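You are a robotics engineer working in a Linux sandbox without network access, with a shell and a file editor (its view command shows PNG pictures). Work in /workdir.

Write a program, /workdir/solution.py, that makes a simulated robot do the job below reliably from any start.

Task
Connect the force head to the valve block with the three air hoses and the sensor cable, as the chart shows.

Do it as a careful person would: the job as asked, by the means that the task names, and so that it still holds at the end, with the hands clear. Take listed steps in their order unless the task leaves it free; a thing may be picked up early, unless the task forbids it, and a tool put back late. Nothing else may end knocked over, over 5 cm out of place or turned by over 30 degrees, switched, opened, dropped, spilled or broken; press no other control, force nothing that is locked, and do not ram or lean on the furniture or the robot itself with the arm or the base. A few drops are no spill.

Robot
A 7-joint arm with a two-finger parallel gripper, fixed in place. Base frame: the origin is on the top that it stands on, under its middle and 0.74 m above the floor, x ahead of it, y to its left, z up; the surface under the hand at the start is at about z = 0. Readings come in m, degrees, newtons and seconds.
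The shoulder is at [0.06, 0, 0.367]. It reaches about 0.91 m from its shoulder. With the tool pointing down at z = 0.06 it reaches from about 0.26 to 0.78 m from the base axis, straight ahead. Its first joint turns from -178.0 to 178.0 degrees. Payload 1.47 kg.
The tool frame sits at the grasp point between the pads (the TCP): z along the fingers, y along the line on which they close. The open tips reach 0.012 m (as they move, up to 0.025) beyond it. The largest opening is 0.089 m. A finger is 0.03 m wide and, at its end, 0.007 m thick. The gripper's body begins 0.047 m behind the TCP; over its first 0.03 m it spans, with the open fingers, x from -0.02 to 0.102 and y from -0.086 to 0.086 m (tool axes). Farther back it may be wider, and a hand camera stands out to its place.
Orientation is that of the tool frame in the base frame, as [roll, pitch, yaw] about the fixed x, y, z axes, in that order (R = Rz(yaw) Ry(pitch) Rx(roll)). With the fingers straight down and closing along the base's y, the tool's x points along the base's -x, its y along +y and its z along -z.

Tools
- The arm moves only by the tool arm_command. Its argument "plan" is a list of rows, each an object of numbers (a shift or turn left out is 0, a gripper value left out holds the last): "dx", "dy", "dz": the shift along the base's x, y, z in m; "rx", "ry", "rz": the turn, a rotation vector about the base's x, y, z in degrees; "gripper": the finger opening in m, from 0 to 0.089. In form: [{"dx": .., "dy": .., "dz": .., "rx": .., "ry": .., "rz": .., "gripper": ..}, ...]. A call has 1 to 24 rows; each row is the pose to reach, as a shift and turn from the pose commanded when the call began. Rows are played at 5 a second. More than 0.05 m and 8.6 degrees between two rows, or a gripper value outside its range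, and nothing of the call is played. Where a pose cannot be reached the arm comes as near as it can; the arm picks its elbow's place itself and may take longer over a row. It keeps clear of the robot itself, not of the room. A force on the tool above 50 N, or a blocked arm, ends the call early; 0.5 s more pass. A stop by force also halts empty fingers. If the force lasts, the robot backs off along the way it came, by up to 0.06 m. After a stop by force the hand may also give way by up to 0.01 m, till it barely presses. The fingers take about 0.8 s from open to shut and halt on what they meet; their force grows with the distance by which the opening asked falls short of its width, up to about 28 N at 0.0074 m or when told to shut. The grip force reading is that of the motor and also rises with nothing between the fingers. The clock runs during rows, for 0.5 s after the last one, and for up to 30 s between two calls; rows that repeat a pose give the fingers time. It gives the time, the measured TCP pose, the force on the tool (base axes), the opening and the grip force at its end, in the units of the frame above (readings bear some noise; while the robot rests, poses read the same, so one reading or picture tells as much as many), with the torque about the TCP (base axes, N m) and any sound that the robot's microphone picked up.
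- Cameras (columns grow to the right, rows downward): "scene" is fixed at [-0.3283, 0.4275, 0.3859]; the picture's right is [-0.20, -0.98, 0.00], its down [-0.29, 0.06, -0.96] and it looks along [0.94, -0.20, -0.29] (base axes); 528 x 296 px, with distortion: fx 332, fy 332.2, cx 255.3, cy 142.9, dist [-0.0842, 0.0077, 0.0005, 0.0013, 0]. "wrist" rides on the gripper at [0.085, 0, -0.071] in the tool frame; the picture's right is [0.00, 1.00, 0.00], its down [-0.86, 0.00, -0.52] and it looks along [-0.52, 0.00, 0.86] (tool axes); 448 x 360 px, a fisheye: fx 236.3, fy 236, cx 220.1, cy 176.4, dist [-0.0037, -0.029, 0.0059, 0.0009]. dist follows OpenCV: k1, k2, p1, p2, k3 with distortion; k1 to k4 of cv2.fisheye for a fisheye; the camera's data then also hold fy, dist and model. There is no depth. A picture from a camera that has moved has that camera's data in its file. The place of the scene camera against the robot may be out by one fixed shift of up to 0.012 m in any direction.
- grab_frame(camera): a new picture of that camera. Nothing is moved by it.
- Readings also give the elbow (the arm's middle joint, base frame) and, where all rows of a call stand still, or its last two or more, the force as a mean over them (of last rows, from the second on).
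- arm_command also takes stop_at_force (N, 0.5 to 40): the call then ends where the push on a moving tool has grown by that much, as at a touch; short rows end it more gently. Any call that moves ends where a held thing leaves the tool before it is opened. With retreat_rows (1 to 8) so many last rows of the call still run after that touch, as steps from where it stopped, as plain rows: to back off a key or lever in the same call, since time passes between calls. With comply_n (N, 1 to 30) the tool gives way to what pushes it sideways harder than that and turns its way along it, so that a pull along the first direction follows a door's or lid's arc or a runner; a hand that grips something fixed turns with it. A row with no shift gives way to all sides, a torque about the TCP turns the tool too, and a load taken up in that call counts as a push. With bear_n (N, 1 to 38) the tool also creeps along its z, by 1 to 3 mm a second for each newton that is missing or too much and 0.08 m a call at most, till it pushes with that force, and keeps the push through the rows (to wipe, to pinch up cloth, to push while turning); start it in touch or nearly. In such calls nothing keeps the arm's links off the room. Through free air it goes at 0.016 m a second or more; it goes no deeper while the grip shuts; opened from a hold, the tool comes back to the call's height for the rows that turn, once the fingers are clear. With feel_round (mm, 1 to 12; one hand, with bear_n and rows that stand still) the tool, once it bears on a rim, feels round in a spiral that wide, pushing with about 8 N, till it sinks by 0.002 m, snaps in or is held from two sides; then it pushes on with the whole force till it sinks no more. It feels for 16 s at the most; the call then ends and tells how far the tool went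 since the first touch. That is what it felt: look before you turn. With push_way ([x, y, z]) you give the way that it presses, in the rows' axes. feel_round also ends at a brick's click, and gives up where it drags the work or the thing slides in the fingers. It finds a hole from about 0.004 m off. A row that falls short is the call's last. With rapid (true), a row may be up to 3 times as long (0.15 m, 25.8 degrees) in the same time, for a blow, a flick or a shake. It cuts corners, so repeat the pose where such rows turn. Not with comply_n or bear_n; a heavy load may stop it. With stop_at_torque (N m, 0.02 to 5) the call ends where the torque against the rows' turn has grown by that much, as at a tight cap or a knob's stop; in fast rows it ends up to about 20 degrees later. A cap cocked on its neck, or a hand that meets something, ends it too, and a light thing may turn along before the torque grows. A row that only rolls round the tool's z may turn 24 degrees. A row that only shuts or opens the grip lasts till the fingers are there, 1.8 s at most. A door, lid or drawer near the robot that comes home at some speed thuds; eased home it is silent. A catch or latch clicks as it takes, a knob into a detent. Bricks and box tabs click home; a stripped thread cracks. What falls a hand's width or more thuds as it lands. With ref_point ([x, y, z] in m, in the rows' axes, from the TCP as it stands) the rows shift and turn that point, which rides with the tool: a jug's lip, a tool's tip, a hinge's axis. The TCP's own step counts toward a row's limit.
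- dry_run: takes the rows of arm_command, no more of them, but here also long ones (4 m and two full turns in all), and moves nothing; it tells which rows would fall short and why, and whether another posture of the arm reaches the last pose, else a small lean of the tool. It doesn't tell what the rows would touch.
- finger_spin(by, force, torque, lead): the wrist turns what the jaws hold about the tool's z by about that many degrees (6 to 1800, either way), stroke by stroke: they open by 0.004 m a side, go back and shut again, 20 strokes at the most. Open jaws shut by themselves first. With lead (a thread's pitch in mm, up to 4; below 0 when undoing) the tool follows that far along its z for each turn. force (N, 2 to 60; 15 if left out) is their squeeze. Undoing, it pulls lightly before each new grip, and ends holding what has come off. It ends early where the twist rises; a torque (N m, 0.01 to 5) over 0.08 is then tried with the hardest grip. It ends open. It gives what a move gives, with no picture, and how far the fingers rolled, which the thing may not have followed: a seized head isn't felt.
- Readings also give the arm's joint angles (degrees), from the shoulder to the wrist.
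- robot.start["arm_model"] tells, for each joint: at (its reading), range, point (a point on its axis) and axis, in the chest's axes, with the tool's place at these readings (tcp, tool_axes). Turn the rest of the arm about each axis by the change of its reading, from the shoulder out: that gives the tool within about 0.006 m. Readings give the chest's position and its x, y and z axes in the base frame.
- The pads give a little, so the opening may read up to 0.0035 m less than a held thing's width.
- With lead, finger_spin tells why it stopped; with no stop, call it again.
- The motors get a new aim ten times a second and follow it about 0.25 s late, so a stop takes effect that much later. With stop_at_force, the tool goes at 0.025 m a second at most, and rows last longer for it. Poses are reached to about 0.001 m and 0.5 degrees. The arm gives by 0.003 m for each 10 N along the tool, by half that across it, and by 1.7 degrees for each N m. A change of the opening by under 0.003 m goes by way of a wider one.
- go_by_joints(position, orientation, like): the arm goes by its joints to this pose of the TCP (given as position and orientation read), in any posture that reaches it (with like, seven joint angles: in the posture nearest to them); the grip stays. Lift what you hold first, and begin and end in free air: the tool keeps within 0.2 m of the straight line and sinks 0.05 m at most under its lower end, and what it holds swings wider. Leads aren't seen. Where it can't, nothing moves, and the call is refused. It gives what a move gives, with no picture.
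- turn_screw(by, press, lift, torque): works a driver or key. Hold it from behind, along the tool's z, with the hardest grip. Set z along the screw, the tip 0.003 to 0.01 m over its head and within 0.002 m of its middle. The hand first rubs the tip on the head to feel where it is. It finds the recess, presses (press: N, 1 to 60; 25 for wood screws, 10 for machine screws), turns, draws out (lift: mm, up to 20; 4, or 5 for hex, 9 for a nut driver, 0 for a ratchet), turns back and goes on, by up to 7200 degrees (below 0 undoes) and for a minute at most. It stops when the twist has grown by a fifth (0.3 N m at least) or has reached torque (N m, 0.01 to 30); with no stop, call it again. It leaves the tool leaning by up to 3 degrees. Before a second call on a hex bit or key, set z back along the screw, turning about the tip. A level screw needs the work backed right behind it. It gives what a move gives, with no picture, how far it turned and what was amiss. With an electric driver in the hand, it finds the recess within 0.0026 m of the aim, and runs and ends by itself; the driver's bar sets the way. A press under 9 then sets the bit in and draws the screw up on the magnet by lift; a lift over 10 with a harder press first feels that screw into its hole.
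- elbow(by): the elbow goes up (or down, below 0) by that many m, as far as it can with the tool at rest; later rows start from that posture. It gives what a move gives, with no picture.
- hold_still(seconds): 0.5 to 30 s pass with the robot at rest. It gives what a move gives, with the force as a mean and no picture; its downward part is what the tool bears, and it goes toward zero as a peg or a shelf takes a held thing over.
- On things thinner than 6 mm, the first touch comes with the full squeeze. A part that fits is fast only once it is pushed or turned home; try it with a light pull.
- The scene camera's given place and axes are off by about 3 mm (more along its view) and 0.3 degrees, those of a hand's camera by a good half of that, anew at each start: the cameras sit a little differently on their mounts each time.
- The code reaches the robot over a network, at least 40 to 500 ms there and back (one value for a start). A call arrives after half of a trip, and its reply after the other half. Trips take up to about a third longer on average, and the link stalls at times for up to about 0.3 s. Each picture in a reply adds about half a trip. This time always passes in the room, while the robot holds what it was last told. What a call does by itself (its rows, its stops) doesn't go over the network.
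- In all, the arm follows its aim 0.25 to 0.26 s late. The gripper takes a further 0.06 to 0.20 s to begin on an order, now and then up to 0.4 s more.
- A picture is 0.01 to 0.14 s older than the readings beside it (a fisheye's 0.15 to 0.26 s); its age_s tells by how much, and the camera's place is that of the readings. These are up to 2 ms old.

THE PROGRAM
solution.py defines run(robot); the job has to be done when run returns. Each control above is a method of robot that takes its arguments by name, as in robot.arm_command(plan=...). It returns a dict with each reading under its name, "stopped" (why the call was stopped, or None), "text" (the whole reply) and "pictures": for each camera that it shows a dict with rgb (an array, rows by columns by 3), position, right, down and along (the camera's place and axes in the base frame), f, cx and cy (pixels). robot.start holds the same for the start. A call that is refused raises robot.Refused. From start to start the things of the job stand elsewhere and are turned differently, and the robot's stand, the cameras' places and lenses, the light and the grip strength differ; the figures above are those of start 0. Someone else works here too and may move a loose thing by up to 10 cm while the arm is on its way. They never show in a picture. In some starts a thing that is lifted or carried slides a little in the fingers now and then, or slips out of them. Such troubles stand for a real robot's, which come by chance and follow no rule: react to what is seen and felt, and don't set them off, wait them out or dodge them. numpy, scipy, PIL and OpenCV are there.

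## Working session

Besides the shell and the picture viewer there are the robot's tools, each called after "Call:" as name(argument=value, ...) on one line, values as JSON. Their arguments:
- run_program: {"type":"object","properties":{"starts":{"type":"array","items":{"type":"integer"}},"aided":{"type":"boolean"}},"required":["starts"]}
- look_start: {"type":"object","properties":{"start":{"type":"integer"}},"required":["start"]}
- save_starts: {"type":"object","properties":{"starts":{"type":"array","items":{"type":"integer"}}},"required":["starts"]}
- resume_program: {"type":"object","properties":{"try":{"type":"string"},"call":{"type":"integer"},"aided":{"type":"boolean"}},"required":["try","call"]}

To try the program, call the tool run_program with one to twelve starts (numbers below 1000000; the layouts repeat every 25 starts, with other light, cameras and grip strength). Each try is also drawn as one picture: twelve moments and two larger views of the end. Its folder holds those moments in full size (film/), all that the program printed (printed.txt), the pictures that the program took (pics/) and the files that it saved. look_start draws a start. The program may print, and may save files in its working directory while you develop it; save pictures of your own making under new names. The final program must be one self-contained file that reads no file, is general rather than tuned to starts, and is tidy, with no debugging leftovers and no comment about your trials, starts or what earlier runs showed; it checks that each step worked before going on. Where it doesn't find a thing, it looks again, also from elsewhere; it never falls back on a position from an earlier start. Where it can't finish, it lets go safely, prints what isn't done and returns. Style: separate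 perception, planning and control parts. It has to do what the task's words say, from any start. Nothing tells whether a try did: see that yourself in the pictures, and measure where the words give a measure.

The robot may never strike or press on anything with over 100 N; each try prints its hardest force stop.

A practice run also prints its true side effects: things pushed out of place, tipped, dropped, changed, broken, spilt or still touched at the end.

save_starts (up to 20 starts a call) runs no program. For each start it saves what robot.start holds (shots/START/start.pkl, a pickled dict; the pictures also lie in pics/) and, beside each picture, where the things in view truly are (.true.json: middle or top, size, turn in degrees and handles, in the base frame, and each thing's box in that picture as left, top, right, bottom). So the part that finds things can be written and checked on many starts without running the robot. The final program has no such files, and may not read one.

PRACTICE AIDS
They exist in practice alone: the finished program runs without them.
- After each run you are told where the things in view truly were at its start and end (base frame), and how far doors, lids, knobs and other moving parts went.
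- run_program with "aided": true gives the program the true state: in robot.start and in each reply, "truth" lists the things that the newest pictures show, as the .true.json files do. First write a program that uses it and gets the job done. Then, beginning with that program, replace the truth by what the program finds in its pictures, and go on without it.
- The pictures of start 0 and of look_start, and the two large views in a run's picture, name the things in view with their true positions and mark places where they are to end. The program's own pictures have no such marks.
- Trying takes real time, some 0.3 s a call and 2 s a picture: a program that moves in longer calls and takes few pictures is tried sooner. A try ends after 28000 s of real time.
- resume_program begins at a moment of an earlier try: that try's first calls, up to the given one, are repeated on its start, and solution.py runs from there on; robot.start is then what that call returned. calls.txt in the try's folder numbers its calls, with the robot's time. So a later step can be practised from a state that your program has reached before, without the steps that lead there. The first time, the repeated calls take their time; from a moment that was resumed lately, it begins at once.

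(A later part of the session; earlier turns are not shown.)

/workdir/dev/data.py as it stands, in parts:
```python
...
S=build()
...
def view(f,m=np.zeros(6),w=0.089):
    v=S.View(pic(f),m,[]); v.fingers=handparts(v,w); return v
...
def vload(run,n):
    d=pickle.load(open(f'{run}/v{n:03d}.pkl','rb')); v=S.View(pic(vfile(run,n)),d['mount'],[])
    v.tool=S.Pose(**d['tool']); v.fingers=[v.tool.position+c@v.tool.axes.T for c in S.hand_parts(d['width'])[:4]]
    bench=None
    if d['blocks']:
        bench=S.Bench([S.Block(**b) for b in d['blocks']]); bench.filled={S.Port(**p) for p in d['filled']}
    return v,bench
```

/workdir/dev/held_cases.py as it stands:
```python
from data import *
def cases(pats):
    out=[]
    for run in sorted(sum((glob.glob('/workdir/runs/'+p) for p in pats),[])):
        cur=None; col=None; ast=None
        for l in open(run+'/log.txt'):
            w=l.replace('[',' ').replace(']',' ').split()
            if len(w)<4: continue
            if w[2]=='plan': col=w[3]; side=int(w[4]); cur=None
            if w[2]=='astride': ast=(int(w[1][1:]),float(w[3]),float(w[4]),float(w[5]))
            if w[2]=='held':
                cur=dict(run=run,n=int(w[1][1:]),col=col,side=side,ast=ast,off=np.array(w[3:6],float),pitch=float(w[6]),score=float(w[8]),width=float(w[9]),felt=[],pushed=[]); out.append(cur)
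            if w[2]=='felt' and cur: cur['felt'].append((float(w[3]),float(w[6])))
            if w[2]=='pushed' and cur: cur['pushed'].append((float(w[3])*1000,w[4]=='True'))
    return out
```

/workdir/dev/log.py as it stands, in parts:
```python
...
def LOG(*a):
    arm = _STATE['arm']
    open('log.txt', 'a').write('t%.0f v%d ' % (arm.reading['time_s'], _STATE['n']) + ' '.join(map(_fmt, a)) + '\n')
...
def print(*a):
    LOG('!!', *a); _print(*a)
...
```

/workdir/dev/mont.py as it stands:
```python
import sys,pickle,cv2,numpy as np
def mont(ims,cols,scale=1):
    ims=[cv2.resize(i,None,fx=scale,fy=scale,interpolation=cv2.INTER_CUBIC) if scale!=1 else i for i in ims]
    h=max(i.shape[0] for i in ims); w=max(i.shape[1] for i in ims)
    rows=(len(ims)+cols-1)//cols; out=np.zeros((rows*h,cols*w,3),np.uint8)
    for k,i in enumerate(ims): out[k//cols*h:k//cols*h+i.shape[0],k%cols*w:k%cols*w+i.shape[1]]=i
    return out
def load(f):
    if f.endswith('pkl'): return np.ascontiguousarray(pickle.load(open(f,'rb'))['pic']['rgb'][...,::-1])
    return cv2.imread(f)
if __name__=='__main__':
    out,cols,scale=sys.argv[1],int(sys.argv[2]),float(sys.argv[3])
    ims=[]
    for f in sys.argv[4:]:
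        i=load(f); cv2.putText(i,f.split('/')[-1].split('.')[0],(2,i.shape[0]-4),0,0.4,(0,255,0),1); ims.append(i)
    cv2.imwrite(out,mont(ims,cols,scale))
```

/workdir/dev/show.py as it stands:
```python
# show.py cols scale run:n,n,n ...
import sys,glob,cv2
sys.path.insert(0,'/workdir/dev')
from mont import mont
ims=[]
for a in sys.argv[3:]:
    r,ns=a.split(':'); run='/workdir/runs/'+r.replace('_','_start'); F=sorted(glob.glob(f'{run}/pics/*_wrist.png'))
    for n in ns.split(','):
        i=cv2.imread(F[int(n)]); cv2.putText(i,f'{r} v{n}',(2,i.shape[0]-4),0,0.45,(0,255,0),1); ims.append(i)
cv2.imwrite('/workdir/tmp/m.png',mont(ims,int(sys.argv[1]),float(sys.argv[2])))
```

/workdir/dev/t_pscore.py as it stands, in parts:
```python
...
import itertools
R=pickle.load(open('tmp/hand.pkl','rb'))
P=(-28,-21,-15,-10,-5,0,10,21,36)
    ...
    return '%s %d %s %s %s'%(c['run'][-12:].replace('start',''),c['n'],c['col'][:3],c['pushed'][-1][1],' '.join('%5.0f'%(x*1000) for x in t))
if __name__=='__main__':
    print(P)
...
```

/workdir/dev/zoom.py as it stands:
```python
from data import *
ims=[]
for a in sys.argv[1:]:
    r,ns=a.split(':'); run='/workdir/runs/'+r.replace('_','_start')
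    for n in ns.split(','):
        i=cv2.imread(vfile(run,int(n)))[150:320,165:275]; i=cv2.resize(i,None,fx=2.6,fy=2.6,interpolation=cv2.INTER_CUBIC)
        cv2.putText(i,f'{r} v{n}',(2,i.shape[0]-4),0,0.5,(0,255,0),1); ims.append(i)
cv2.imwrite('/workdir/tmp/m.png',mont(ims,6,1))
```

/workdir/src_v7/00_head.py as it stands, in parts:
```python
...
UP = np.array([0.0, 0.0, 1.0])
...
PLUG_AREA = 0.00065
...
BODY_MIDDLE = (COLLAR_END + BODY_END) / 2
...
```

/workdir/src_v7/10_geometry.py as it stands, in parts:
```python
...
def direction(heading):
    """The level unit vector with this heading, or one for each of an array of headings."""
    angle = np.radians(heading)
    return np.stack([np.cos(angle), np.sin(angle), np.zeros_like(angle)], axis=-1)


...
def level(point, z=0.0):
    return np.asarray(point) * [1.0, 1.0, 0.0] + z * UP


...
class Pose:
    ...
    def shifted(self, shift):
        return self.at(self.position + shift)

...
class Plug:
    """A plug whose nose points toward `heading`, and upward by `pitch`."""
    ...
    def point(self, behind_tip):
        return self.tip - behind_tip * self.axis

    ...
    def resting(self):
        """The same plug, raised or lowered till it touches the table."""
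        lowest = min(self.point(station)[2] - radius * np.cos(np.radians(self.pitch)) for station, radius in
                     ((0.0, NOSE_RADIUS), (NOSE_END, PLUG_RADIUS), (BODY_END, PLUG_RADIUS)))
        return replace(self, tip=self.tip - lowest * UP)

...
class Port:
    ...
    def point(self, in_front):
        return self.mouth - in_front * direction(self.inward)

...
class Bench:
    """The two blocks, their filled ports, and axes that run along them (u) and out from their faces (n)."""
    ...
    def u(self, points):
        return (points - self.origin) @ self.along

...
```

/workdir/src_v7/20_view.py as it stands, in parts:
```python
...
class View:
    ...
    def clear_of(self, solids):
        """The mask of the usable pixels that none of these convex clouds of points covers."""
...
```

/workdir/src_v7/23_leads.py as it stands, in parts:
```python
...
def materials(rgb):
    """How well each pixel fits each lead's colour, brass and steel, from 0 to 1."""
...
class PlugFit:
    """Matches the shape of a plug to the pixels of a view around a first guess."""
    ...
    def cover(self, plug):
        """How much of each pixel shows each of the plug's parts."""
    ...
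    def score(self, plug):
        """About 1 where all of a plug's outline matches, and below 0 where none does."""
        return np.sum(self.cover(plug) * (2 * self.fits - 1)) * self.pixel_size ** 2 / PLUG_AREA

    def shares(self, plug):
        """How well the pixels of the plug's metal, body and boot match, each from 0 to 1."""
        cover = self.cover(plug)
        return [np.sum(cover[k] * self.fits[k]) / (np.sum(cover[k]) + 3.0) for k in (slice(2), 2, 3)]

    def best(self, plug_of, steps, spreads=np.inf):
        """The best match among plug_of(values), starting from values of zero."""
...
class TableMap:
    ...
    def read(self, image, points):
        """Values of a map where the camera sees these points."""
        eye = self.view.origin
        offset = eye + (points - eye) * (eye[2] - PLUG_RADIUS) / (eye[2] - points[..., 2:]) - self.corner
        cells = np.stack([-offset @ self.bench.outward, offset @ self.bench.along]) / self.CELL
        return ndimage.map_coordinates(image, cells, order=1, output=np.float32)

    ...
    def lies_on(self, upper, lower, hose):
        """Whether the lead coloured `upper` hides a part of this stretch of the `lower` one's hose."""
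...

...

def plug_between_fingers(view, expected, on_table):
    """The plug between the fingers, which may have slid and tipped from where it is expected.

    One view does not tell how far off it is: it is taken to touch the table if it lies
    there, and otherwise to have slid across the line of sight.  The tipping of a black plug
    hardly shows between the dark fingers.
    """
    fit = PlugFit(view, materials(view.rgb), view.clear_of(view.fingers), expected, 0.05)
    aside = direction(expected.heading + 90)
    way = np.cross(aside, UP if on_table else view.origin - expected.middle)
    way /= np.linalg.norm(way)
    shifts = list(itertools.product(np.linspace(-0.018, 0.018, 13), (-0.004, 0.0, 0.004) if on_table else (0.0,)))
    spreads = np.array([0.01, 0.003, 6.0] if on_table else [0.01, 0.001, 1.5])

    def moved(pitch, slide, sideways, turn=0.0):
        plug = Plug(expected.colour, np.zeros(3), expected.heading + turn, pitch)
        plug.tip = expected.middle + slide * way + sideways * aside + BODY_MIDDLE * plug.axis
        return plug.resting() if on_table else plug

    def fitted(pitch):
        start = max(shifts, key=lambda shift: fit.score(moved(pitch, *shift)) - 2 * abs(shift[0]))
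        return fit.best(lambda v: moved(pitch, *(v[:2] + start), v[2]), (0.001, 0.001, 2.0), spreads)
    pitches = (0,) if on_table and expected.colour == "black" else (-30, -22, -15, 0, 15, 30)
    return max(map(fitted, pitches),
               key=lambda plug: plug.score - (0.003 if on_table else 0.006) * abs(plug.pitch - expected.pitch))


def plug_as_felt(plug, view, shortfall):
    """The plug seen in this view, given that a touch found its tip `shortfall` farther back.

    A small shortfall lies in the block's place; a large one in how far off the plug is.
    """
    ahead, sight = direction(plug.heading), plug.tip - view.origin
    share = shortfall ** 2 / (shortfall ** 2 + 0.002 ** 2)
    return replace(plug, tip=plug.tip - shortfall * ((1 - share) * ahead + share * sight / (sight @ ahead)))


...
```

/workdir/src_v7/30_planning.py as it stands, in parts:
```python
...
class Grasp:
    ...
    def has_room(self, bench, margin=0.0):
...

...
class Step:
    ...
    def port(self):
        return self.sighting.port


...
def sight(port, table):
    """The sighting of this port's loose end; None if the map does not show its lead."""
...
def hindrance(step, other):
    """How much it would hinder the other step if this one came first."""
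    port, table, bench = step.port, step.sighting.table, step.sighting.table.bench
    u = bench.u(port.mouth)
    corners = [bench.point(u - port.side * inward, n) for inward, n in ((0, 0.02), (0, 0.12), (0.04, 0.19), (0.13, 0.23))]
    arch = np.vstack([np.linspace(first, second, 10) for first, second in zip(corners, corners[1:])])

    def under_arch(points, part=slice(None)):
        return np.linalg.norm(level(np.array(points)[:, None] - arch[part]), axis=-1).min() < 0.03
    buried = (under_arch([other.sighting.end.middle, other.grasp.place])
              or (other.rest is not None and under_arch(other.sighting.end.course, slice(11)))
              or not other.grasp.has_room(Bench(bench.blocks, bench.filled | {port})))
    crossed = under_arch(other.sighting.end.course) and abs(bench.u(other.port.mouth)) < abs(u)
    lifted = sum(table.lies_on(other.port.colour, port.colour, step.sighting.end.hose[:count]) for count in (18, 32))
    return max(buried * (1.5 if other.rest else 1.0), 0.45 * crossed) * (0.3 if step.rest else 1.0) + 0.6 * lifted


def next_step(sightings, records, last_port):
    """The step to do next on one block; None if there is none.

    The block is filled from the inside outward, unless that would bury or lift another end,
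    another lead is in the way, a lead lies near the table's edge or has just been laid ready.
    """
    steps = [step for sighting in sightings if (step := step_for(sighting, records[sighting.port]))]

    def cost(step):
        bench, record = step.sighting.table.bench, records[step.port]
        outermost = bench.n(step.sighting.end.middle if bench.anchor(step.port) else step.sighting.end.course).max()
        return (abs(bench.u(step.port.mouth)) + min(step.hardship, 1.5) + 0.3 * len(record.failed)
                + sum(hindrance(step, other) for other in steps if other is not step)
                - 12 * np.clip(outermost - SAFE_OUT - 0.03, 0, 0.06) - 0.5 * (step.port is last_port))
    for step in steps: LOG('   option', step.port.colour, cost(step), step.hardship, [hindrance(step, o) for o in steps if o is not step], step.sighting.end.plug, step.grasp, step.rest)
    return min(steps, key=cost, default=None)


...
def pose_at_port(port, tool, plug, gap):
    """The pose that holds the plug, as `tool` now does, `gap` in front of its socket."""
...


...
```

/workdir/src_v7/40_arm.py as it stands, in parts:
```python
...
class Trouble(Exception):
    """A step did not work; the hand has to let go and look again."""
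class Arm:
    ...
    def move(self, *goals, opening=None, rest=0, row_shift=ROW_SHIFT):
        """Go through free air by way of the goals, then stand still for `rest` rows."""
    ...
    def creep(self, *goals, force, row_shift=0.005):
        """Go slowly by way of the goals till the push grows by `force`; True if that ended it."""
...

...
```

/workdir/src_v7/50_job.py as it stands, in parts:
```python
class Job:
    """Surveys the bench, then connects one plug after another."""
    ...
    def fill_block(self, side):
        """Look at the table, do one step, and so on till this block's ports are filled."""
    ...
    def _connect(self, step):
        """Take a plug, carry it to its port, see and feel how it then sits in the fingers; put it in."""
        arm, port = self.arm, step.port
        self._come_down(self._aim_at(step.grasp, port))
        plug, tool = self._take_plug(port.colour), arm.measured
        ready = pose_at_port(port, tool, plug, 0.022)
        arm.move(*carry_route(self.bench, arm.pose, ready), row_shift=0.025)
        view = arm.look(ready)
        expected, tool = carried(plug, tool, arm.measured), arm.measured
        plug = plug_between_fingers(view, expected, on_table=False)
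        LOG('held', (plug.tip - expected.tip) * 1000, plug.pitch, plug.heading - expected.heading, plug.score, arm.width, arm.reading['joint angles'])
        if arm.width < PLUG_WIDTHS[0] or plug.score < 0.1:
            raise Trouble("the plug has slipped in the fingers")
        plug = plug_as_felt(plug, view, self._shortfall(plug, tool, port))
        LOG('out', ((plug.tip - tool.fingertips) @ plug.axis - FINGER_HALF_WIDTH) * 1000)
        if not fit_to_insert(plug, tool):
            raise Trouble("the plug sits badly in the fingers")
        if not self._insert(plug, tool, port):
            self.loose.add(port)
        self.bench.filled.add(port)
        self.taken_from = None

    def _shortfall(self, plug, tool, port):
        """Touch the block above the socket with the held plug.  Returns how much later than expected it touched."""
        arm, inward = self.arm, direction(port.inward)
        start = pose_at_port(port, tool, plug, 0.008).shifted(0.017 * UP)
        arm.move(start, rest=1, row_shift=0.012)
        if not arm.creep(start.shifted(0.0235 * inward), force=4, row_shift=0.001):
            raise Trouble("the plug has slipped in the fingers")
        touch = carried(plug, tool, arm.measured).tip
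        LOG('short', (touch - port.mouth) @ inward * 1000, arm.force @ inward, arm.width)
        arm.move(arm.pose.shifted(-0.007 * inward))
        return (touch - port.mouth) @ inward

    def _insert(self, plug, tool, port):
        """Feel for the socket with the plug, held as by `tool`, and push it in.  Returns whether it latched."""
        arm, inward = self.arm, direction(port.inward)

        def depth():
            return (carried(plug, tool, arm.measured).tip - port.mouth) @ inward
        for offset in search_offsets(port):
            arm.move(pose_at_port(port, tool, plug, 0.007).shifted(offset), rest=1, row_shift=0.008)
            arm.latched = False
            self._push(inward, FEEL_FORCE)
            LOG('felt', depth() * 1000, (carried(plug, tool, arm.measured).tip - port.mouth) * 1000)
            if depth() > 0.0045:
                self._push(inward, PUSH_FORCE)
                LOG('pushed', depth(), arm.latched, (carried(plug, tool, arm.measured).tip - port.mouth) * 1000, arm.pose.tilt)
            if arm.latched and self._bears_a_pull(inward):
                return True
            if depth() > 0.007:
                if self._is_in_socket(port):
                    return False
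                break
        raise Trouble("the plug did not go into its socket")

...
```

View /workdir/tmp/m.png

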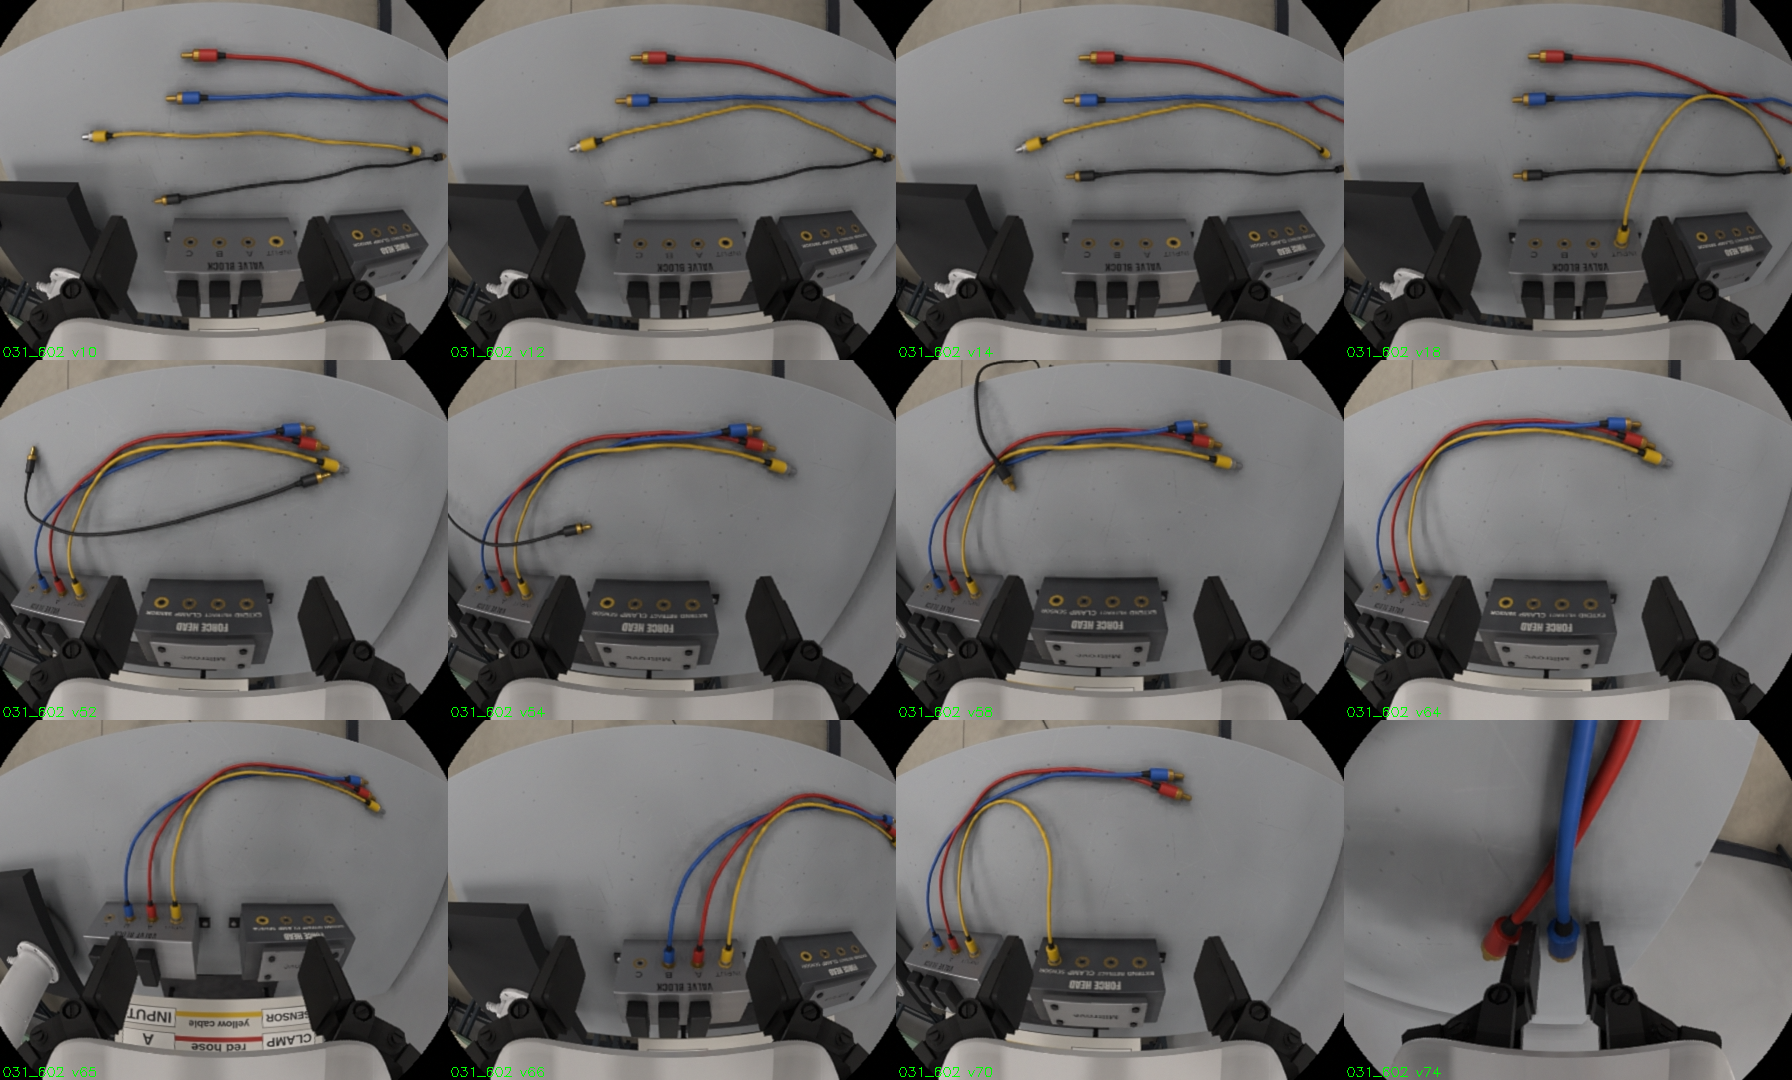

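```bash
cd /workdir && cat > dev/t_black.py <<'E'
from held_cases import *
from dataclasses import replace
from multiprocessing import Pool
import itertools
R=pickle.load(open('tmp/hand.pkl','rb'))
P=(-50,-40,-30,-22,-15,0)
def table(view,expected):
    fit=S.PlugFit(view,S.materials(view.rgb),view.clear_of(view.fingers),expected,0.05)
    aside=S.direction(expected.heading+90); way=S.direction(expected.heading)
    shifts=list(itertools.product(np.linspace(-0.024,0.018,15),(-0.004,0.0,0.004)))
    def moved(pitch,slide,sideways,turn=0.0):
        plug=S.Plug(expected.colour,np.zeros(3),expected.heading+turn,pitch)
        plug.tip=expected.middle+slide*way+sideways*aside+S.BODY_MIDDLE*plug.axis
        return plug.resting()
    def fitted(pitch):
        start=max(shifts,key=lambda s:fit.score(moved(pitch,*s))-2*abs(s[0]))
        return fit.best(lambda v:moved(pitch,*(v[:2]+start),v[2]),(0.001,0.001,2.0),np.array([0.01,0.003,6.0]))
    F=[fitted(p) for p in P]
    return [f.score for f in F],[(f.middle-expected.middle)@way*1000 for f in F],[fit.shares(f)[0] for f in F]
def one(c):
    run,n=c
    va,_=vload(run,n); ta=va.tool; ahead=S.direction(ta.heading)
    e0=S.Plug('black',S.level(ta.fingertips,S.PLUG_RADIUS)+S.GRIP_STATION*ahead,ta.heading)
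    t,sl,m=table(va,e0); t=np.array(t)
    return '%s %d %s | %s | %s'%(run[-12:].replace('start',''),n,' '.join('%4.0f'%(x*100) for x in t),' '.join('%4.0f'%x for x in sl),' '.join('%3.0f'%(x*100) for x in m))
if __name__=='__main__':
    print(P)
    C=[('/workdir/runs/031_start602',n) for n in (32,33,37,38,42,50,56,61)]+[(c['run'],c['ast'][0]) for c in R if c['col']=='black' and (len(c['felt'])>1 or not c['pushed'][-1][1])]+[(c['run'],c['ast'][0]) for c in R if c['col']=='black'][::5]
    for l in Pool(2).map(one,C): print(l)
E
python dev/t_black.py; python dev/zoom.py 031_602:32,42,50,56,61,39,43,57
```

```text
(-50, -40, -30, -22, -15, 0)
031_602 32   65   68   76   79   79   77 |  -32  -28  -26  -24  -21  -17 |   0   3   4   4   3   3
031_602 33   42   40   65   67   67   61 |  -26  -22  -31  -26  -23  -17 |   0   3   3   4   5   4
031_602 37   58   65   74   77   77   75 |  -31  -34  -28  -24  -21  -16 |   0   2   3   3   4   4
031_602 38   41   39   58   60   60   44 |  -26  -22  -30  -26  -23   -1 |   0   0   1   2   1   2
031_602 42   49   56   66   71   72   62 |  -28  -30  -25  -21  -18   -0 |   0   2   4   5   4  15
031_602 50   49   53   60   63   62   64 |  -26  -29  -21  -16   -9   -2 |   0   2   3   3   3  17
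031_602 56   62   62   66   69   67   72 |  -26  -23  -17  -13   -1   -4 |   0   0   2   2  41  19
031_602 61   63   59   67   74   79   82 |  -27  -23  -17  -12  -10   -7 |   0   2  18  68  81  67
020_302 36   62   59   68   70   71   83 |  -26  -24  -19  -15    0    3 |   0   0   0   0  70  80
020_303 46   64   60   68   71   69   82 |  -28  -25  -20  -16    1    3 |   0   1   3   3  73  82
020_304 28   67   70   77   79   70   77 |  -30  -28  -24  -19   -0   -6 |   0   2   1   1  54  18
020_307 28   67   65   73   75   72   85 |  -29  -26  -22  -18   -3   -0 |   0   1   2   3  73  82
020_312 28   64   63   71   73   71   83 |  -29  -26  -21  -17   -2    0 |   0   0   0   0  68  79
022_409 28   67   66   74   76   76   84 |  -28  -26  -21  -17  -15    1 |   0   1   1   1   1  80
022_409 36   67   65   74   76   76   83 |  -30  -27  -22  -18  -16    2 |   0   2   5   4   3  83
022_411 16   66   74   86   89   89   85 |  -29  -33  -29  -27  -24   -0 |   0   3   3   2   2  78
022_420 29   65   65   73   75   72   85 |  -29  -26  -23  -18   -2    0 |   0   1   2   2  73  84
024_506 33   53   54   64   68   65   72 |  -27  -25  -19  -14   -2   -3 |   0   5   1   1  55  28
020_301 26   64   63   70   73   73   80 |  -29  -26  -21  -18  -14    1 |   0   0   3   4   4  79
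020_303 46   64   60   68   71   69   82 |  -28  -25  -20  -16    1    3 |   0   1   3   3  73  82
020_306 17   59   93   96   86   72   83 |  -22  -38  -32  -27   -2   -0 |   0   0   0   0  67  70
020_312 53   63   62   70   72   72   82 |  -27  -25  -20  -16   -2    1 |   0   0   0   0  67  68
020_317 25   66   64   71   74   74   80 |  -30  -27  -23  -18  -16    1 |   0   0   3   3   3  75
022_409 36   67   65   74   76   76   83 |  -30  -27  -22  -18  -16    2 |   0   2   5   4   3  83
022_413 37   67   65   74   76   76   84 |  -29  -27  -22  -18  -15    1 |   0   0   1   1   1  80
022_418 47   62   62   70   73   73   84 |  -26  -24  -19  -15   -1    2 |   0   0   0   0  75  79
022_421 28   66   63   71   74   74   85 |  -29  -26  -22  -18  -15   -1 |   0   3   3   3   4  83
022_424 46   64   61   70   72   75   86 |  -28  -26  -20  -16   -3   -1 |   0   0   0   0  76  80
024_502 24   63   64   71   73   72   84 |  -28  -25  -21  -16   -2    1 |   0   3   3   4  74  83
024_504 58   66   63   70   73   73   83 |  -29  -27  -22  -18  -15    1 |   0   2   2   2   2  79
024_508 42   62   62   71   74   74   86 |  -27  -25  -21  -16   -2    1 |   0   6   9   8  75  83
024_513 46   63   62   68   71   70   82 |  -26  -23  -18  -15    1    4 |   0   0   2   0  71  81
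```

View /workdir/tmp/m.png

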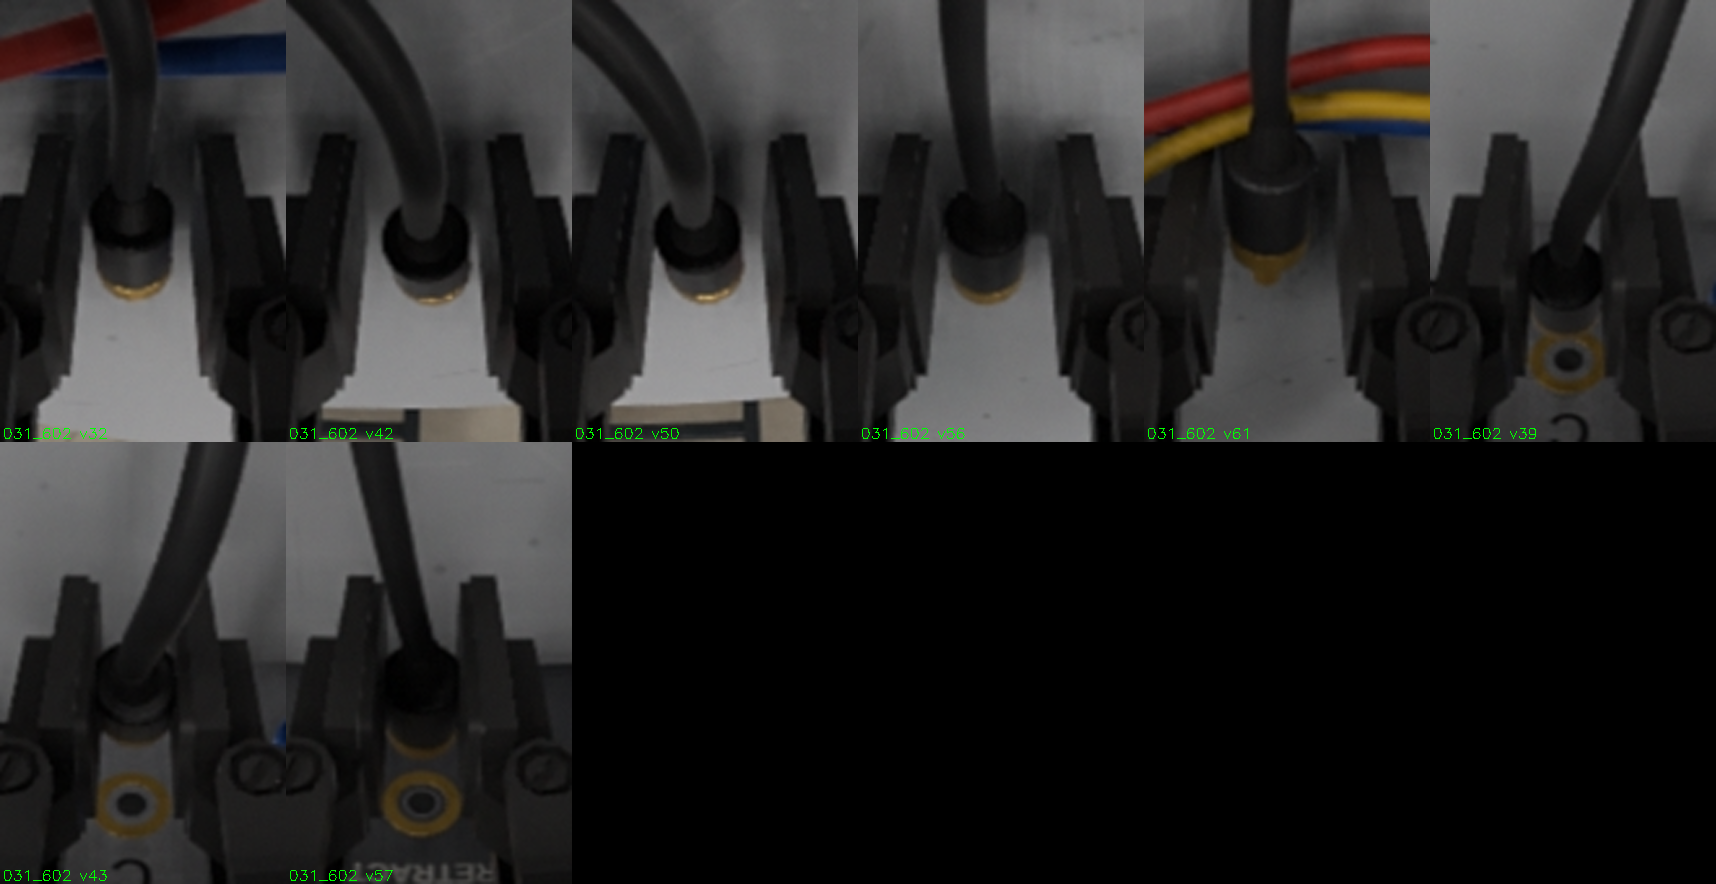

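```bash
cd /workdir && cat dev/zoom.py; cat > dev/t_black.py <<'E'
from held_cases import *
from dataclasses import replace
from multiprocessing import Pool
import itertools,sys
R=pickle.load(open('tmp/hand.pkl','rb'))
P=(-36,-28,-22,-15,-8,0,10)
W,B,K=map(float,sys.argv[1:4]); COL=sys.argv[4]
def table(view,expected):
    fit=S.PlugFit(view,S.materials(view.rgb),view.clear_of(view.fingers),expected,0.05)
    g=2*fit.fits-1; g[:2]=W*(fit.fits[:2]-B); g[2:]*=K
    fit.score=lambda plug: np.sum(fit.cover(plug)*g)*fit.pixel_size**2/S.PLUG_AREA
    aside=S.direction(expected.heading+90); way=S.direction(expected.heading)
    shifts=list(itertools.product(np.linspace(-0.024,0.018,22),(-0.004,0.0,0.004)))
    def moved(pitch,slide,sideways,turn=0.0):
        plug=S.Plug(expected.colour,np.zeros(3),expected.heading+turn,pitch)
        plug.tip=expected.middle+slide*way+sideways*aside+S.BODY_MIDDLE*plug.axis
        return plug.resting()
    def fitted(pitch):
        start=max(shifts,key=lambda s:fit.score(moved(pitch,*s))-2*abs(s[0]))
        return fit.best(lambda v:moved(pitch,*(v[:2]+start),v[2]),(0.001,0.001,2.0),np.array([0.01,0.003,6.0]))
    F=[fitted(p) for p in P]
    return [f.score for f in F],[(f.middle-expected.middle)@way*1000 for f in F],[fit.shares(f)[0] for f in F]
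def one(c):
    run,n=c
    va,_=vload(run,n); ta=va.tool; ahead=S.direction(ta.heading)
    e0=S.Plug(COL,S.level(ta.fingertips,S.PLUG_RADIUS)+S.GRIP_STATION*ahead,ta.heading)
    t,sl,m=table(va,e0); t=np.array(t)
    return '%s %d %s | %s | %s | %d'%(run[-12:].replace('start',''),n,' '.join('%4.0f'%(x*100) for x in t),' '.join('%4.0f'%x for x in sl),' '.join('%3.0f'%(x*100) for x in m),P[np.argmax(t)])
if __name__=='__main__':
    print(P)
    C=[('/workdir/runs/031_start602',n) for n in (32,33,37,38,42,50,56,61) if COL=='black']+[(c['run'],c['ast'][0]) for c in R if c['col']==COL and (c['apitch'] or not c['pushed'][-1][1] or (c['run'][-3:],c['n']) in (('411',17),('306',18)))]+[(c['run'],c['ast'][0]) for c in R if c['col']==COL][::10]
    for l in Pool(2).map(one,C): print(l)
E
python dev/t_black.py 6 0.3 0.7 black
```

```text
from data import *
ims=[]
for a in sys.argv[1:]:
    r,ns=a.split(':'); run='/workdir/runs/'+r.replace('_','_start')
    for n in ns.split(','):
        i=cv2.imread(vfile(run,int(n)))[150:320,165:275]; i=cv2.resize(i,None,fx=2.6,fy=2.6,interpolation=cv2.INTER_CUBIC)
        cv2.putText(i,f'{r} v{n}',(2,i.shape[0]-4),0,0.5,(0,255,0),1); ims.append(i)
cv2.imwrite('/workdir/tmp/m.png',mont(ims,6,1))
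(-36, -28, -22, -15, -8, 0, 10)
031_602 32   47   50   49   50   54   53   55 |  -28  -24  -20    1    1    3   -2 |   4   4   4  59  49  40  29 | 10
031_602 33   28   41   39   37   28   28   31 |  -22  -30  -26  -23   16   12    6 |   3   3   4   5  45  19  16 | -28
031_602 37   45   46   47   48   51   51   52 |  -32  -23  -21    1    1    2   -3 |   3   3   4  54  44  36  26 | 10
031_602 38   27   35   34   30   21   24   25 |  -21  -27  -25  -22   -1   13    7 |   1   2   2   1   3  17  13 | -28
031_602 42   39   42   36   41   42   40   38 |  -25  -20   -0    1    1    3   -2 |   6   6  33  31  24  20  15 | -8
031_602 50   36   39   37   43   44   43   41 |  -23  -18   -0    1    2    3   -1 |   3   4  43  41  32  25  19 | -8
031_602 56   41   43   47   54   57   56   56 |  -21  -15   -1    1    1    2   -1 |   3   2  55  53  43  35  26 | -8
031_602 61   42   55   64   75   84   85   84 |  -21  -13  -11   -9   -9   -8  -11 |   4  71  82  83  80  68  54 | 0
020_304 28   48   49   50   58   62   61   62 |  -25  -21   -1    1    1    2   -2 |   2   1  61  61  50  40  31 | 10
020_306 17   57   45   53   65   77   86   93 |  -35   -5   -3   -1   -0    1   -3 |   0  67  74  81  80  79  65 | 10
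022_411 16   53   57   54   66   80   90   98 |  -31  -27   -4   -2   -1    0   -4 |   3   4  76  83  85  81  65 | 10
024_506 33   39   42   47   56   59   59   59 |  -22  -17   -2   -1   -1    1   -3 |   1   1  64  63  52  42  32 | -8
020_301 26   44   46   50   62   76   87   95 |  -23  -20   -3   -1    0    2   -3 |   2   4  73  82  86  84  68 | 10
020_306 17   57   45   53   65   77   86   93 |  -35   -5   -3   -1   -0    1   -3 |   0  67  74  81  80  79  65 | 10
020_317 25   45   47   49   61   74   84   91 |  -24  -21   -2    0    1    2   -2 |   2   3  72  80  83  79  64 | 10
022_413 37   46   48   52   64   78   90  101 |  -24  -21   -2   -1    0    2   -3 |   1   1  79  82  85  85  71 | 10
022_421 28   45   47   54   66   80   92  101 |  -24  -21   -4   -2   -1    0   -4 |   3   4  75  82  87  87  70 | 10
024_502 24   44   45   54   67   81   92  102 |  -23   -4   -3   -0    0    2   -2 |   2  70  76  87  88  86  72 | 10
024_508 42   45   47   56   69   83   95  106 |  -22   -5   -3   -1    0    1   -2 |   9  72  79  85  88  86  75 | 10
```

```bash
cd /workdir && python - <<'E'
s=open('dev/t_black.py').read()
s=s.replace('''    g=2*fit.fits-1; g[:2]=W*(fit.fits[:2]-B); g[2:]*=K
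    fit.score=lambda plug: np.sum(fit.cover(plug)*g)*fit.pixel_size**2/S.PLUG_AREA
''','''    def score(plug):
        c=fit.cover(plug); m=c[0]+c[1]
        return (W*np.sum(m*(2*fit.fits[0]-B*m))+K*np.sum(c[2:]*(2*fit.fits[2:]-1)))*fit.pixel_size**2/S.PLUG_AREA
    fit.score=score
''')
open('dev/t_black.py','w').write(s)
E
python dev/t_black.py 8 1.1 0.7 black;python dev/t_black.py 8 1.1 1 blue
```

```text
(-36, -28, -22, -15, -8, 0, 10)
031_602 32   37   37   45   51   44   28    0 |  -21   -1    0    1    2    3   -1 |   4  64  65  61  50  40  30 | -15
031_602 33   23   16   21   24   21    8  -17 |  -18   12   15   17   17   18   13 |   2  42  54  55  46  36  27 | -15
031_602 37   33   36   43   47   37   20   -8 |  -20   -2   -0    1    1    3   -1 |   4  58  61  56  45  37  28 | -15
031_602 38   20   16   19   19   13   -2  -28 |  -17   13   16   18   18   19   15 |   2  40  47  48  40  31  23 | -36
031_602 42   31   30   32   28   14   -6  -40 |  -21   -1    1    2    2    4    0 |   8  37  37  33  26  20  15 | -22
031_602 50   28   32   36   35   22    1  -32 |  -10   -2    0    1    2    4    0 |   3  43  46  42  33  26  19 | -22
031_602 56   35   42   49   52   43   26   -4 |  -16   -2   -0    1    1    3   -1 |   2  56  57  54  44  35  26 | -15
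031_602 61   45   65   77   93  102   92   65 |  -14  -12  -10   -9   -9   -8  -11 |  62  80  83  85  80  68  54 | -8
020_304 28   35   47   55   61   52   36    7 |   -4   -2   -0    1    1    3   -2 |  44  66  66  62  51  41  31 | -15
020_306 17   37   52   64   79   95  106   95 |   -7   -4   -1    0    0    2   -3 |  56  78  84  85  84  81  65 | 0
022_411 16   36   52   64   81  100  111  100 |   -8   -5   -3   -1   -0    1   -4 |  45  78  84  87  86  82  65 | 0
024_506 33   32   42   52   59   52   36    7 |  -17   -3   -2   -0   -0    1   -2 |   1  65  68  65  53  43  32 | -15
020_301 26   37   48   60   79   98  112  102 |  -21   -3   -1    1    1    2   -2 |   3  78  86  89  88  85  68 | 0
020_306 17   37   52   64   79   95  106   95 |   -7   -4   -1    0    0    2   -3 |  56  78  84  85  84  81  65 | 0
020_317 25   37   46   59   75   93  103   91 |  -20   -3   -1    1    2    3   -2 |   3  73  82  85  85  80  64 | 0
022_413 37   38   50   63   80  100  115  112 |  -22   -3   -1    1    1    2   -3 |   1  79  85  88  89  86  71 | 0
022_421 28   38   51   65   83  103  120  110 |  -21   -5   -3   -1   -1    0   -4 |   3  78  87  89  89  87  70 | 0
024_502 24   36   53   66   85  106  120  115 |   -6   -3   -2    0    1    2   -2 |  60  82  84  89  90  87  72 | 0
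024_508 42   38   55   68   87  108  123  125 |   -6   -4   -2   -0    0    1   -2 |  57  80  86  89  90  87  75 | 10
(-36, -28, -22, -15, -8, 0, 10)
020_302 46   19   27   26   35   60   40  -14 |  -26  -19  -13   -2   -1    1   -3 |   0   0   0  54  57  45  31 | -8
022_409 44   22   23   32   68   96   79   29 |  -18  -12   -1    1    2    3   -1 |   0   0  75  78  77  65  47 | -8
022_419 47    9   13   15   48   77   57   -3 |  -18  -13  -11  -10   -9   -8  -12 |   0  62  65  67  67  55  38 | -8
024_502 46   21   27   25   40   62   37  -20 |  -25  -19  -13   -2   -1    1   -4 |   0   0   0  59  59  46  32 | -8
024_508 46   15   24   28   61   93   99   57 |   -6   -3   -3   -1   -0    1   -2 |  68  82  80  83  84  79  62 | 0
024_513 54   21   21   29   62   80   55    4 |  -18  -12   -1    1    2    3   -0 |   0   0  69  72  70  57  42 | -8
020_301 22   15   16   27   64   98  107   65 |  -21   -4   -3   -1   -0    1   -3 |   0  79  76  84  85  81  63 | 0
020_306 25   19   28   32   60   84   84   37 |   -7   -4   -4   -2   -1    0   -3 |  60  75  76  78  77  72  54 | -8
020_316 22   18   17   21   58   91   97   51 |  -22  -16   -3   -2   -1    1   -3 |   0   0  75  80  82  78  59 | 0
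022_411 31   18   27   32   59   80   77   28 |   -7   -4   -3   -2   -1    1   -3 |  59  77  76  75  74  68  51 | -8
022_420 35   16   16   26   64   97  106   60 |  -22  -16   -3   -2   -1    1   -3 |   0   0  77  80  84  80  61 | 0
024_501 23   17   16   26   63   94   98   51 |  -22  -16   -4   -2   -1    1   -3 |   0   0  74  79  81  77  58 | 0
024_506 39   11   19   26   63   98  108   63 |   -6   -3   -3   -1   -0    2   -2 |  54  83  76  82  84  80  61 | 0
024_523 22   14   14   27   64   98  107   64 |  -22   -4   -4   -2   -1   -0   -4 |   0  81  78  84  86  82  63 | 0
```

```bash
cd /workdir && python - <<'E'
p='src/23_leads.py'; s=open(p).read()
old=s[s.index('def plug_between_fingers'):s.index('def plug_as_felt')]
new='''class CloseFit(PlugFit):
    """The match of a plug between the fingers.

    How much of a brass nose shows tells how the plug is tipped, so brass counts for more.
    Black counts for less, since the fingers' shadow is as dark.
    """

    def __init__(self, view, guess):
        super().__init__(view, materials(view.rgb), view.clear_of(view.fingers), guess, 0.05)

    def score(self, plug):
        if plug.colour == "yellow":
            return super().score(plug)
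        cover = self.cover(plug)
        brass = cover[0] + cover[1]
        gain = (6 * np.sum(brass * (2 * self.fits[0] - 1.1 * brass))
                + (0.5 if plug.colour == "black" else 1.0) * np.sum(cover[2:] * (2 * self.fits[2:] - 1)))
        return gain * self.pixel_size ** 2 / PLUG_AREA


def plug_between_fingers(view, expected, on_table):
    """The plug between the fingers, which may have slid and tipped from where it is expected.

    One view does not tell how far off it is: it is taken to touch the table if it lies
    there, and otherwise to have slid across the line of sight.
    """
    fit, aside = CloseFit(view, expected), direction(expected.heading + 90)
    way = np.cross(aside, UP if on_table else view.origin - expected.middle)
    way /= np.linalg.norm(way)
    shifts = list(itertools.product(np.linspace(-0.018, 0.018, 19), (-0.004, 0.0, 0.004) if on_table else (0.0,)))
    spreads = np.array([0.01, 0.003, 6.0] if on_table else [0.01, 0.001, 1.5])

    def moved(pitch, slide, sideways, turn=0.0):
        plug = Plug(expected.colour, np.zeros(3), expected.heading + turn, pitch)
        plug.tip = expected.middle + slide * way + sideways * aside + BODY_MIDDLE * plug.axis
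        return plug.resting() if on_table else plug

    def fitted(pitch):
        start = max(shifts, key=lambda shift: fit.score(moved(pitch, *shift)) - 2 * abs(shift[0]))
        return fit.best(lambda v: moved(pitch, *(v[:2] + start), v[2]), (0.001, 0.001, 2.0), spreads)
    return max(map(fitted, (-28, -22, -16, -10, 0, 12, 25)),
               key=lambda plug: plug.score - (0.005 if on_table else 0.007) * abs(plug.pitch - expected.pitch))


'''
s=s.replace(old,new); open(p,'w').write(s)

p='src/50_job.py'; s=open(p).read()
s=s.replace("ready = pose_at_port(port, tool, plug, 0.022)","ready = pose_at_port(port, tool, plug, 0.04)")
s=s.replace('''        arm.move(start, rest=1, row_shift=0.012)
        if not arm.creep(start.shifted(0.0235 * inward), force=4, row_shift=0.001):
            raise Trouble("the plug has slipped in the fingers")
''','''        if arm.creep(start, force=10) or not arm.creep(start.shifted(0.0235 * inward), force=4, row_shift=0.001):
            raise Trouble("the plug has slipped in the fingers")
''')
s=s.replace('''            arm.move(pose_at_port(port, tool, plug, 0.007).shifted(offset), rest=1, row_shift=0.008)
''','''            start = pose_at_port(port, tool, plug, 0.007).shifted(offset)
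            if arm.creep(start, start, force=15):
                break
''')
open(p,'w').write(s)

p='src/30_planning.py'; s=open(p).read()
old=s[s.index('    buried = (under_arch'):s.index('def next_step')]
new='''    buried = under_arch([other.sighting.end.middle, other.grasp.place])
    if other.rest:
        buried = 1.5 * (buried or under_arch(other.sighting.end.course, slice(11)))
    shut_out = not other.grasp.has_room(Bench(bench.blocks, bench.filled | {port}))
    crossed = under_arch(other.sighting.end.course) and abs(bench.u(other.port.mouth)) < abs(u)
    lifted = sum(table.lies_on(other.port.colour, port.colour, step.sighting.end.hose[:count]) for count in (18, 32))
    return max(buried, 1.6 * shut_out, 0.45 * crossed) * (0.3 if step.rest else 1.0) + 0.6 * lifted


'''
s=s.replace(old,new); open(p,'w').write(s)
E
cat > tmp/body.py <<'E'
_tp=Job._take_plug
def _tp2(self,colour):
    r=self.robot.grab_frame(camera='scene')
    for t in r.get('truth',[]):
        if 'coupling' in str(t.get('name')) and colour in str(t): LOG('truth',t)
    p=_tp(self,colour)
    r=self.robot.grab_frame(camera='wrist')
    for t in r.get('truth',[]):
        if 'coupling' in str(t) and colour in str(t): LOG('truth',t)
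    LOG('est',p.point(0.021)*1000,p.pitch,p.tip*1000)
    return p
Job._take_plug=_tp2
Job.connect_all=lambda self: self.fill_block(-1)
E
python dev/res.py 031_602:40 tmp/body.py
```

```text
resume at call 203 204 424.1 s grab_frame
```

Call:
resume_program(try="031_start602", call=203, aided=true)

```text
start 602: the program ran to its end; ended at 613 s after 85 calls; force stops 0; side effects: none; picture: runs/032_start602/film.png
truly, at the start (base frame, m): red air hose middle [0.556, 0.331, 0.004]; red coupling middle [0.813, 0.306, 0.007], turned 82.0 degrees; red coupling middle [0.299, 0.352, 0.007], turned 88.0 degrees; blue air hose middle [0.535, 0.322, 0.005]; blue coupling middle [0.791, 0.353, 0.007], turned 104.0 degrees; blue coupling middle [0.279, 0.299, 0.007], turned 83.0 degrees; yellow sensor cable middle [0.406, 0.247, 0.003]; yellow connector middle [0.664, 0.242, 0.007], turned 87.0 degrees; yellow connector middle [0.148, 0.254, 0.007], turned 87.0 degrees; black air hose middle [0.499, 0.191, 0.004]; black coupling middle [0.753, 0.235, 0.007], turned 96.0 degrees; black coupling middle [0.245, 0.147, 0.007], turned 95.0 degrees
truly, at the end (base frame, m): red air hose middle [0.507, 0.285, 0.018]; red coupling middle [0.745, 0.325, 0.008], turned -96.0 degrees; red coupling middle [0.361, 0.117, 0.055], turned 131.0 degrees; blue air hose middle [0.481, 0.274, 0.017]; blue coupling middle [0.723, 0.342, 0.009], turned -91.0 degrees; blue coupling middle [0.319, 0.117, 0.055], turned 92.0 degrees; yellow sensor cable middle [0.528, 0.277, 0.017]; yellow connector middle [0.755, 0.267, 0.007], turned -118.0 degrees; yellow connector middle [0.403, 0.117, 0.055], turned 126.0 degrees; black air hose middle [0.41, 0.281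, 0.018]; black coupling middle [0.642, 0.295, 0.008], turned -109.0 degrees; black coupling middle [0.277, 0.117, 0.055], turned -180.0 degrees
Trouble with the black lead's plug on the near block: the plug has slipped in the fingers.
Not done: the yellow lead's plug on the far block; the red lead's plug on the far block; the blue lead's plug on the far block; the black lead's plug on the far block
```

```bash
cd /workdir && grep -v option runs/032_start602/log.txt | cut -c1-330;python dev/show.py 4 1.0 032_602:1,2,3,4,5,6,7,8
```

```text
t426 v1 plan black -1 G(0.360 0.312 t0 h-265 st0.035 f-265 r0) None
t434 v2 seen G(0.357 0.317 t0 h-272 st0.035 f-272 r0) 0.0000 [44.70 11.20 1.50 136.40 -1.20 32.70 131.30]
t441 v2 down 0.20 0.0000 [-0.20 -0.50 -0.20]
t442 v2 truth {'name': 'black coupling', 'centre': [0.777, 0.222, 0.008], 'size': [0.015, 0.015, 0.052], 'yaw': -76.0, 'tilt': 90, 'foot_top_z': [-0.003, 0.018]}
t442 v2 truth {'name': 'black coupling', 'centre': [0.358, 0.323, 0.015], 'size': [0.015, 0.015, 0.052], 'yaw': -17.0, 'tilt': 62, 'foot_top_z': [-0.007, 0.036]}
t443 v3 astride 2.44 -16 0.17
t447 v3 grip [0.36 0.32 0.0253] 0.0157
t447 v3 truth {'name': 'black coupling', 'centre': [0.778, 0.222, 0.008], 'size': [0.015, 0.015, 0.052], 'yaw': -78.0, 'tilt': 91, 'foot_top_z': [-0.003, 0.018]}
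t447 v3 truth {'name': 'black coupling', 'centre': [0.358, 0.323, 0.015], 'size': [0.015, 0.015, 0.052], 'yaw': -19.0, 'tilt': 63, 'foot_top_z': [-0.006, 0.036]}
t447 v3 est [358.57 332.79 9.41] -16 [359.41 352.96 3.63]
t455 v4 held [0.0165 -6.08 19.35] 12 -0.13 0.38 0.0157 [25.30 13.80 16.80 154.10 -34.80 28.40 -14.90]
t463 v4 !! Trouble with the black lead's plug on the near block: the plug has slipped in the fingers.
t488 v5 plan black -1 G(0.373 0.277 t0 h-253 st0.077 f-253 r0) G(0.530 0.184 t0 h-208 st0.077 f-208 r0)
t496 v6 seen G(0.374 0.276 t0 h-233 st0.077 f-233 r0) 1.46 [35.70 8.90 5.50 139.60 -1.50 31.60 114.80]
t500 v7 seen G(0.368 0.273 t0 h-235 st0.077 f-235 r0) 1.46 [33.50 9.00 7.50 139.70 -1.90 31.20 95.40]
t503 v8 seen G(0.370 0.276 t0 h-235 st0.077 f-235 r0) 1.46 [33.80 8.20 7.40 141.10 -1.70 30.50 97.60]
t509 v8 down 0.30 0.0000 [0.60 0.40 -0.20]
t512 v8 grip [0.37 0.27 0.0262] 0.0044
t526 v8 carried True False 0.530 0.184 0.045 h-208 [-0.30 0.0000 0.20] 0.0044 False
t537 v9 plan black -1 G(0.523 0.163 t0 h-42 st0.077 f-222 r0) G(0.564 0.206 t0 h-12 st0.077 f-192 r0)
t541 v10 seen G(0.524 0.163 t0 h-42 st0.077 f-222 r0) 1.56 [29.40 19.50 -10.20 124.10 5.40 36.80 -122.80]
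t549 v10 down 0.40 0.0000 [-0.20 -0.20 1.00]
t551 v10 grip [0.52 0.16 0.0255] 0.0053
t561 v10 carried True False 0.564 0.206 0.045 h-12 [-0.20 0.50 -0.80] 0.0053 False
t569 v11 plan black -1 G(0.530 0.233 t0 h-220 st0.035 f-220 r0) None
t576 v12 seen G(0.527 0.235 t0 h-220 st0.035 f-220 r0) 0.0000 [38.70 25.40 -12.80 115.40 8.10 40.20 61.20]
t583 v12 down 0.20 0.0000 [-0.10 -0.60 -0.30]
t584 v12 truth {'name': 'black coupling', 'centre': [0.52, 0.242, 0.007], 'size': [0.015, 0.015, 0.052], 'yaw': 51.0, 'tilt': 90, 'foot_top_z': [0.0, 0.015]}
t585 v13 astride 2.12 0 0.80
t589 v13 grip [0.53 0.24 0.0260] 0.0149
t589 v13 truth {'name': 'black coupling', 'centre': [0.52, 0.241, 0.008], 'size': [0.015, 0.015, 0.052], 'yaw': 49.0, 'tilt': 90, 'foot_top_z': [0.0, 0.015]}
t589 v13 est [515.21 245.46 7.50] 0 [499.29 259.15 7.50]
t595 v14 held [-0.81 0.22 -0.16] 0 -0.83 0.80 0.0149 [28.80 6.80 8.70 166.20 -6.30 7.40 -46.10]
t601 v14 short 0.99 -1.20 0.0149
t602 v14 out 18.11
t605 v14 felt 5.60 [-0.67 -5.60 -1.23]
t608 v14 pushed 0.0145 True [-0.27 -14.50 -0.51] -0.40
t613 v14 !! Not done: the yellow lead's plug on the far block; the red lead's plug on the far block; the blue lead's plug on the far block; the black lead's plug on the far block
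```

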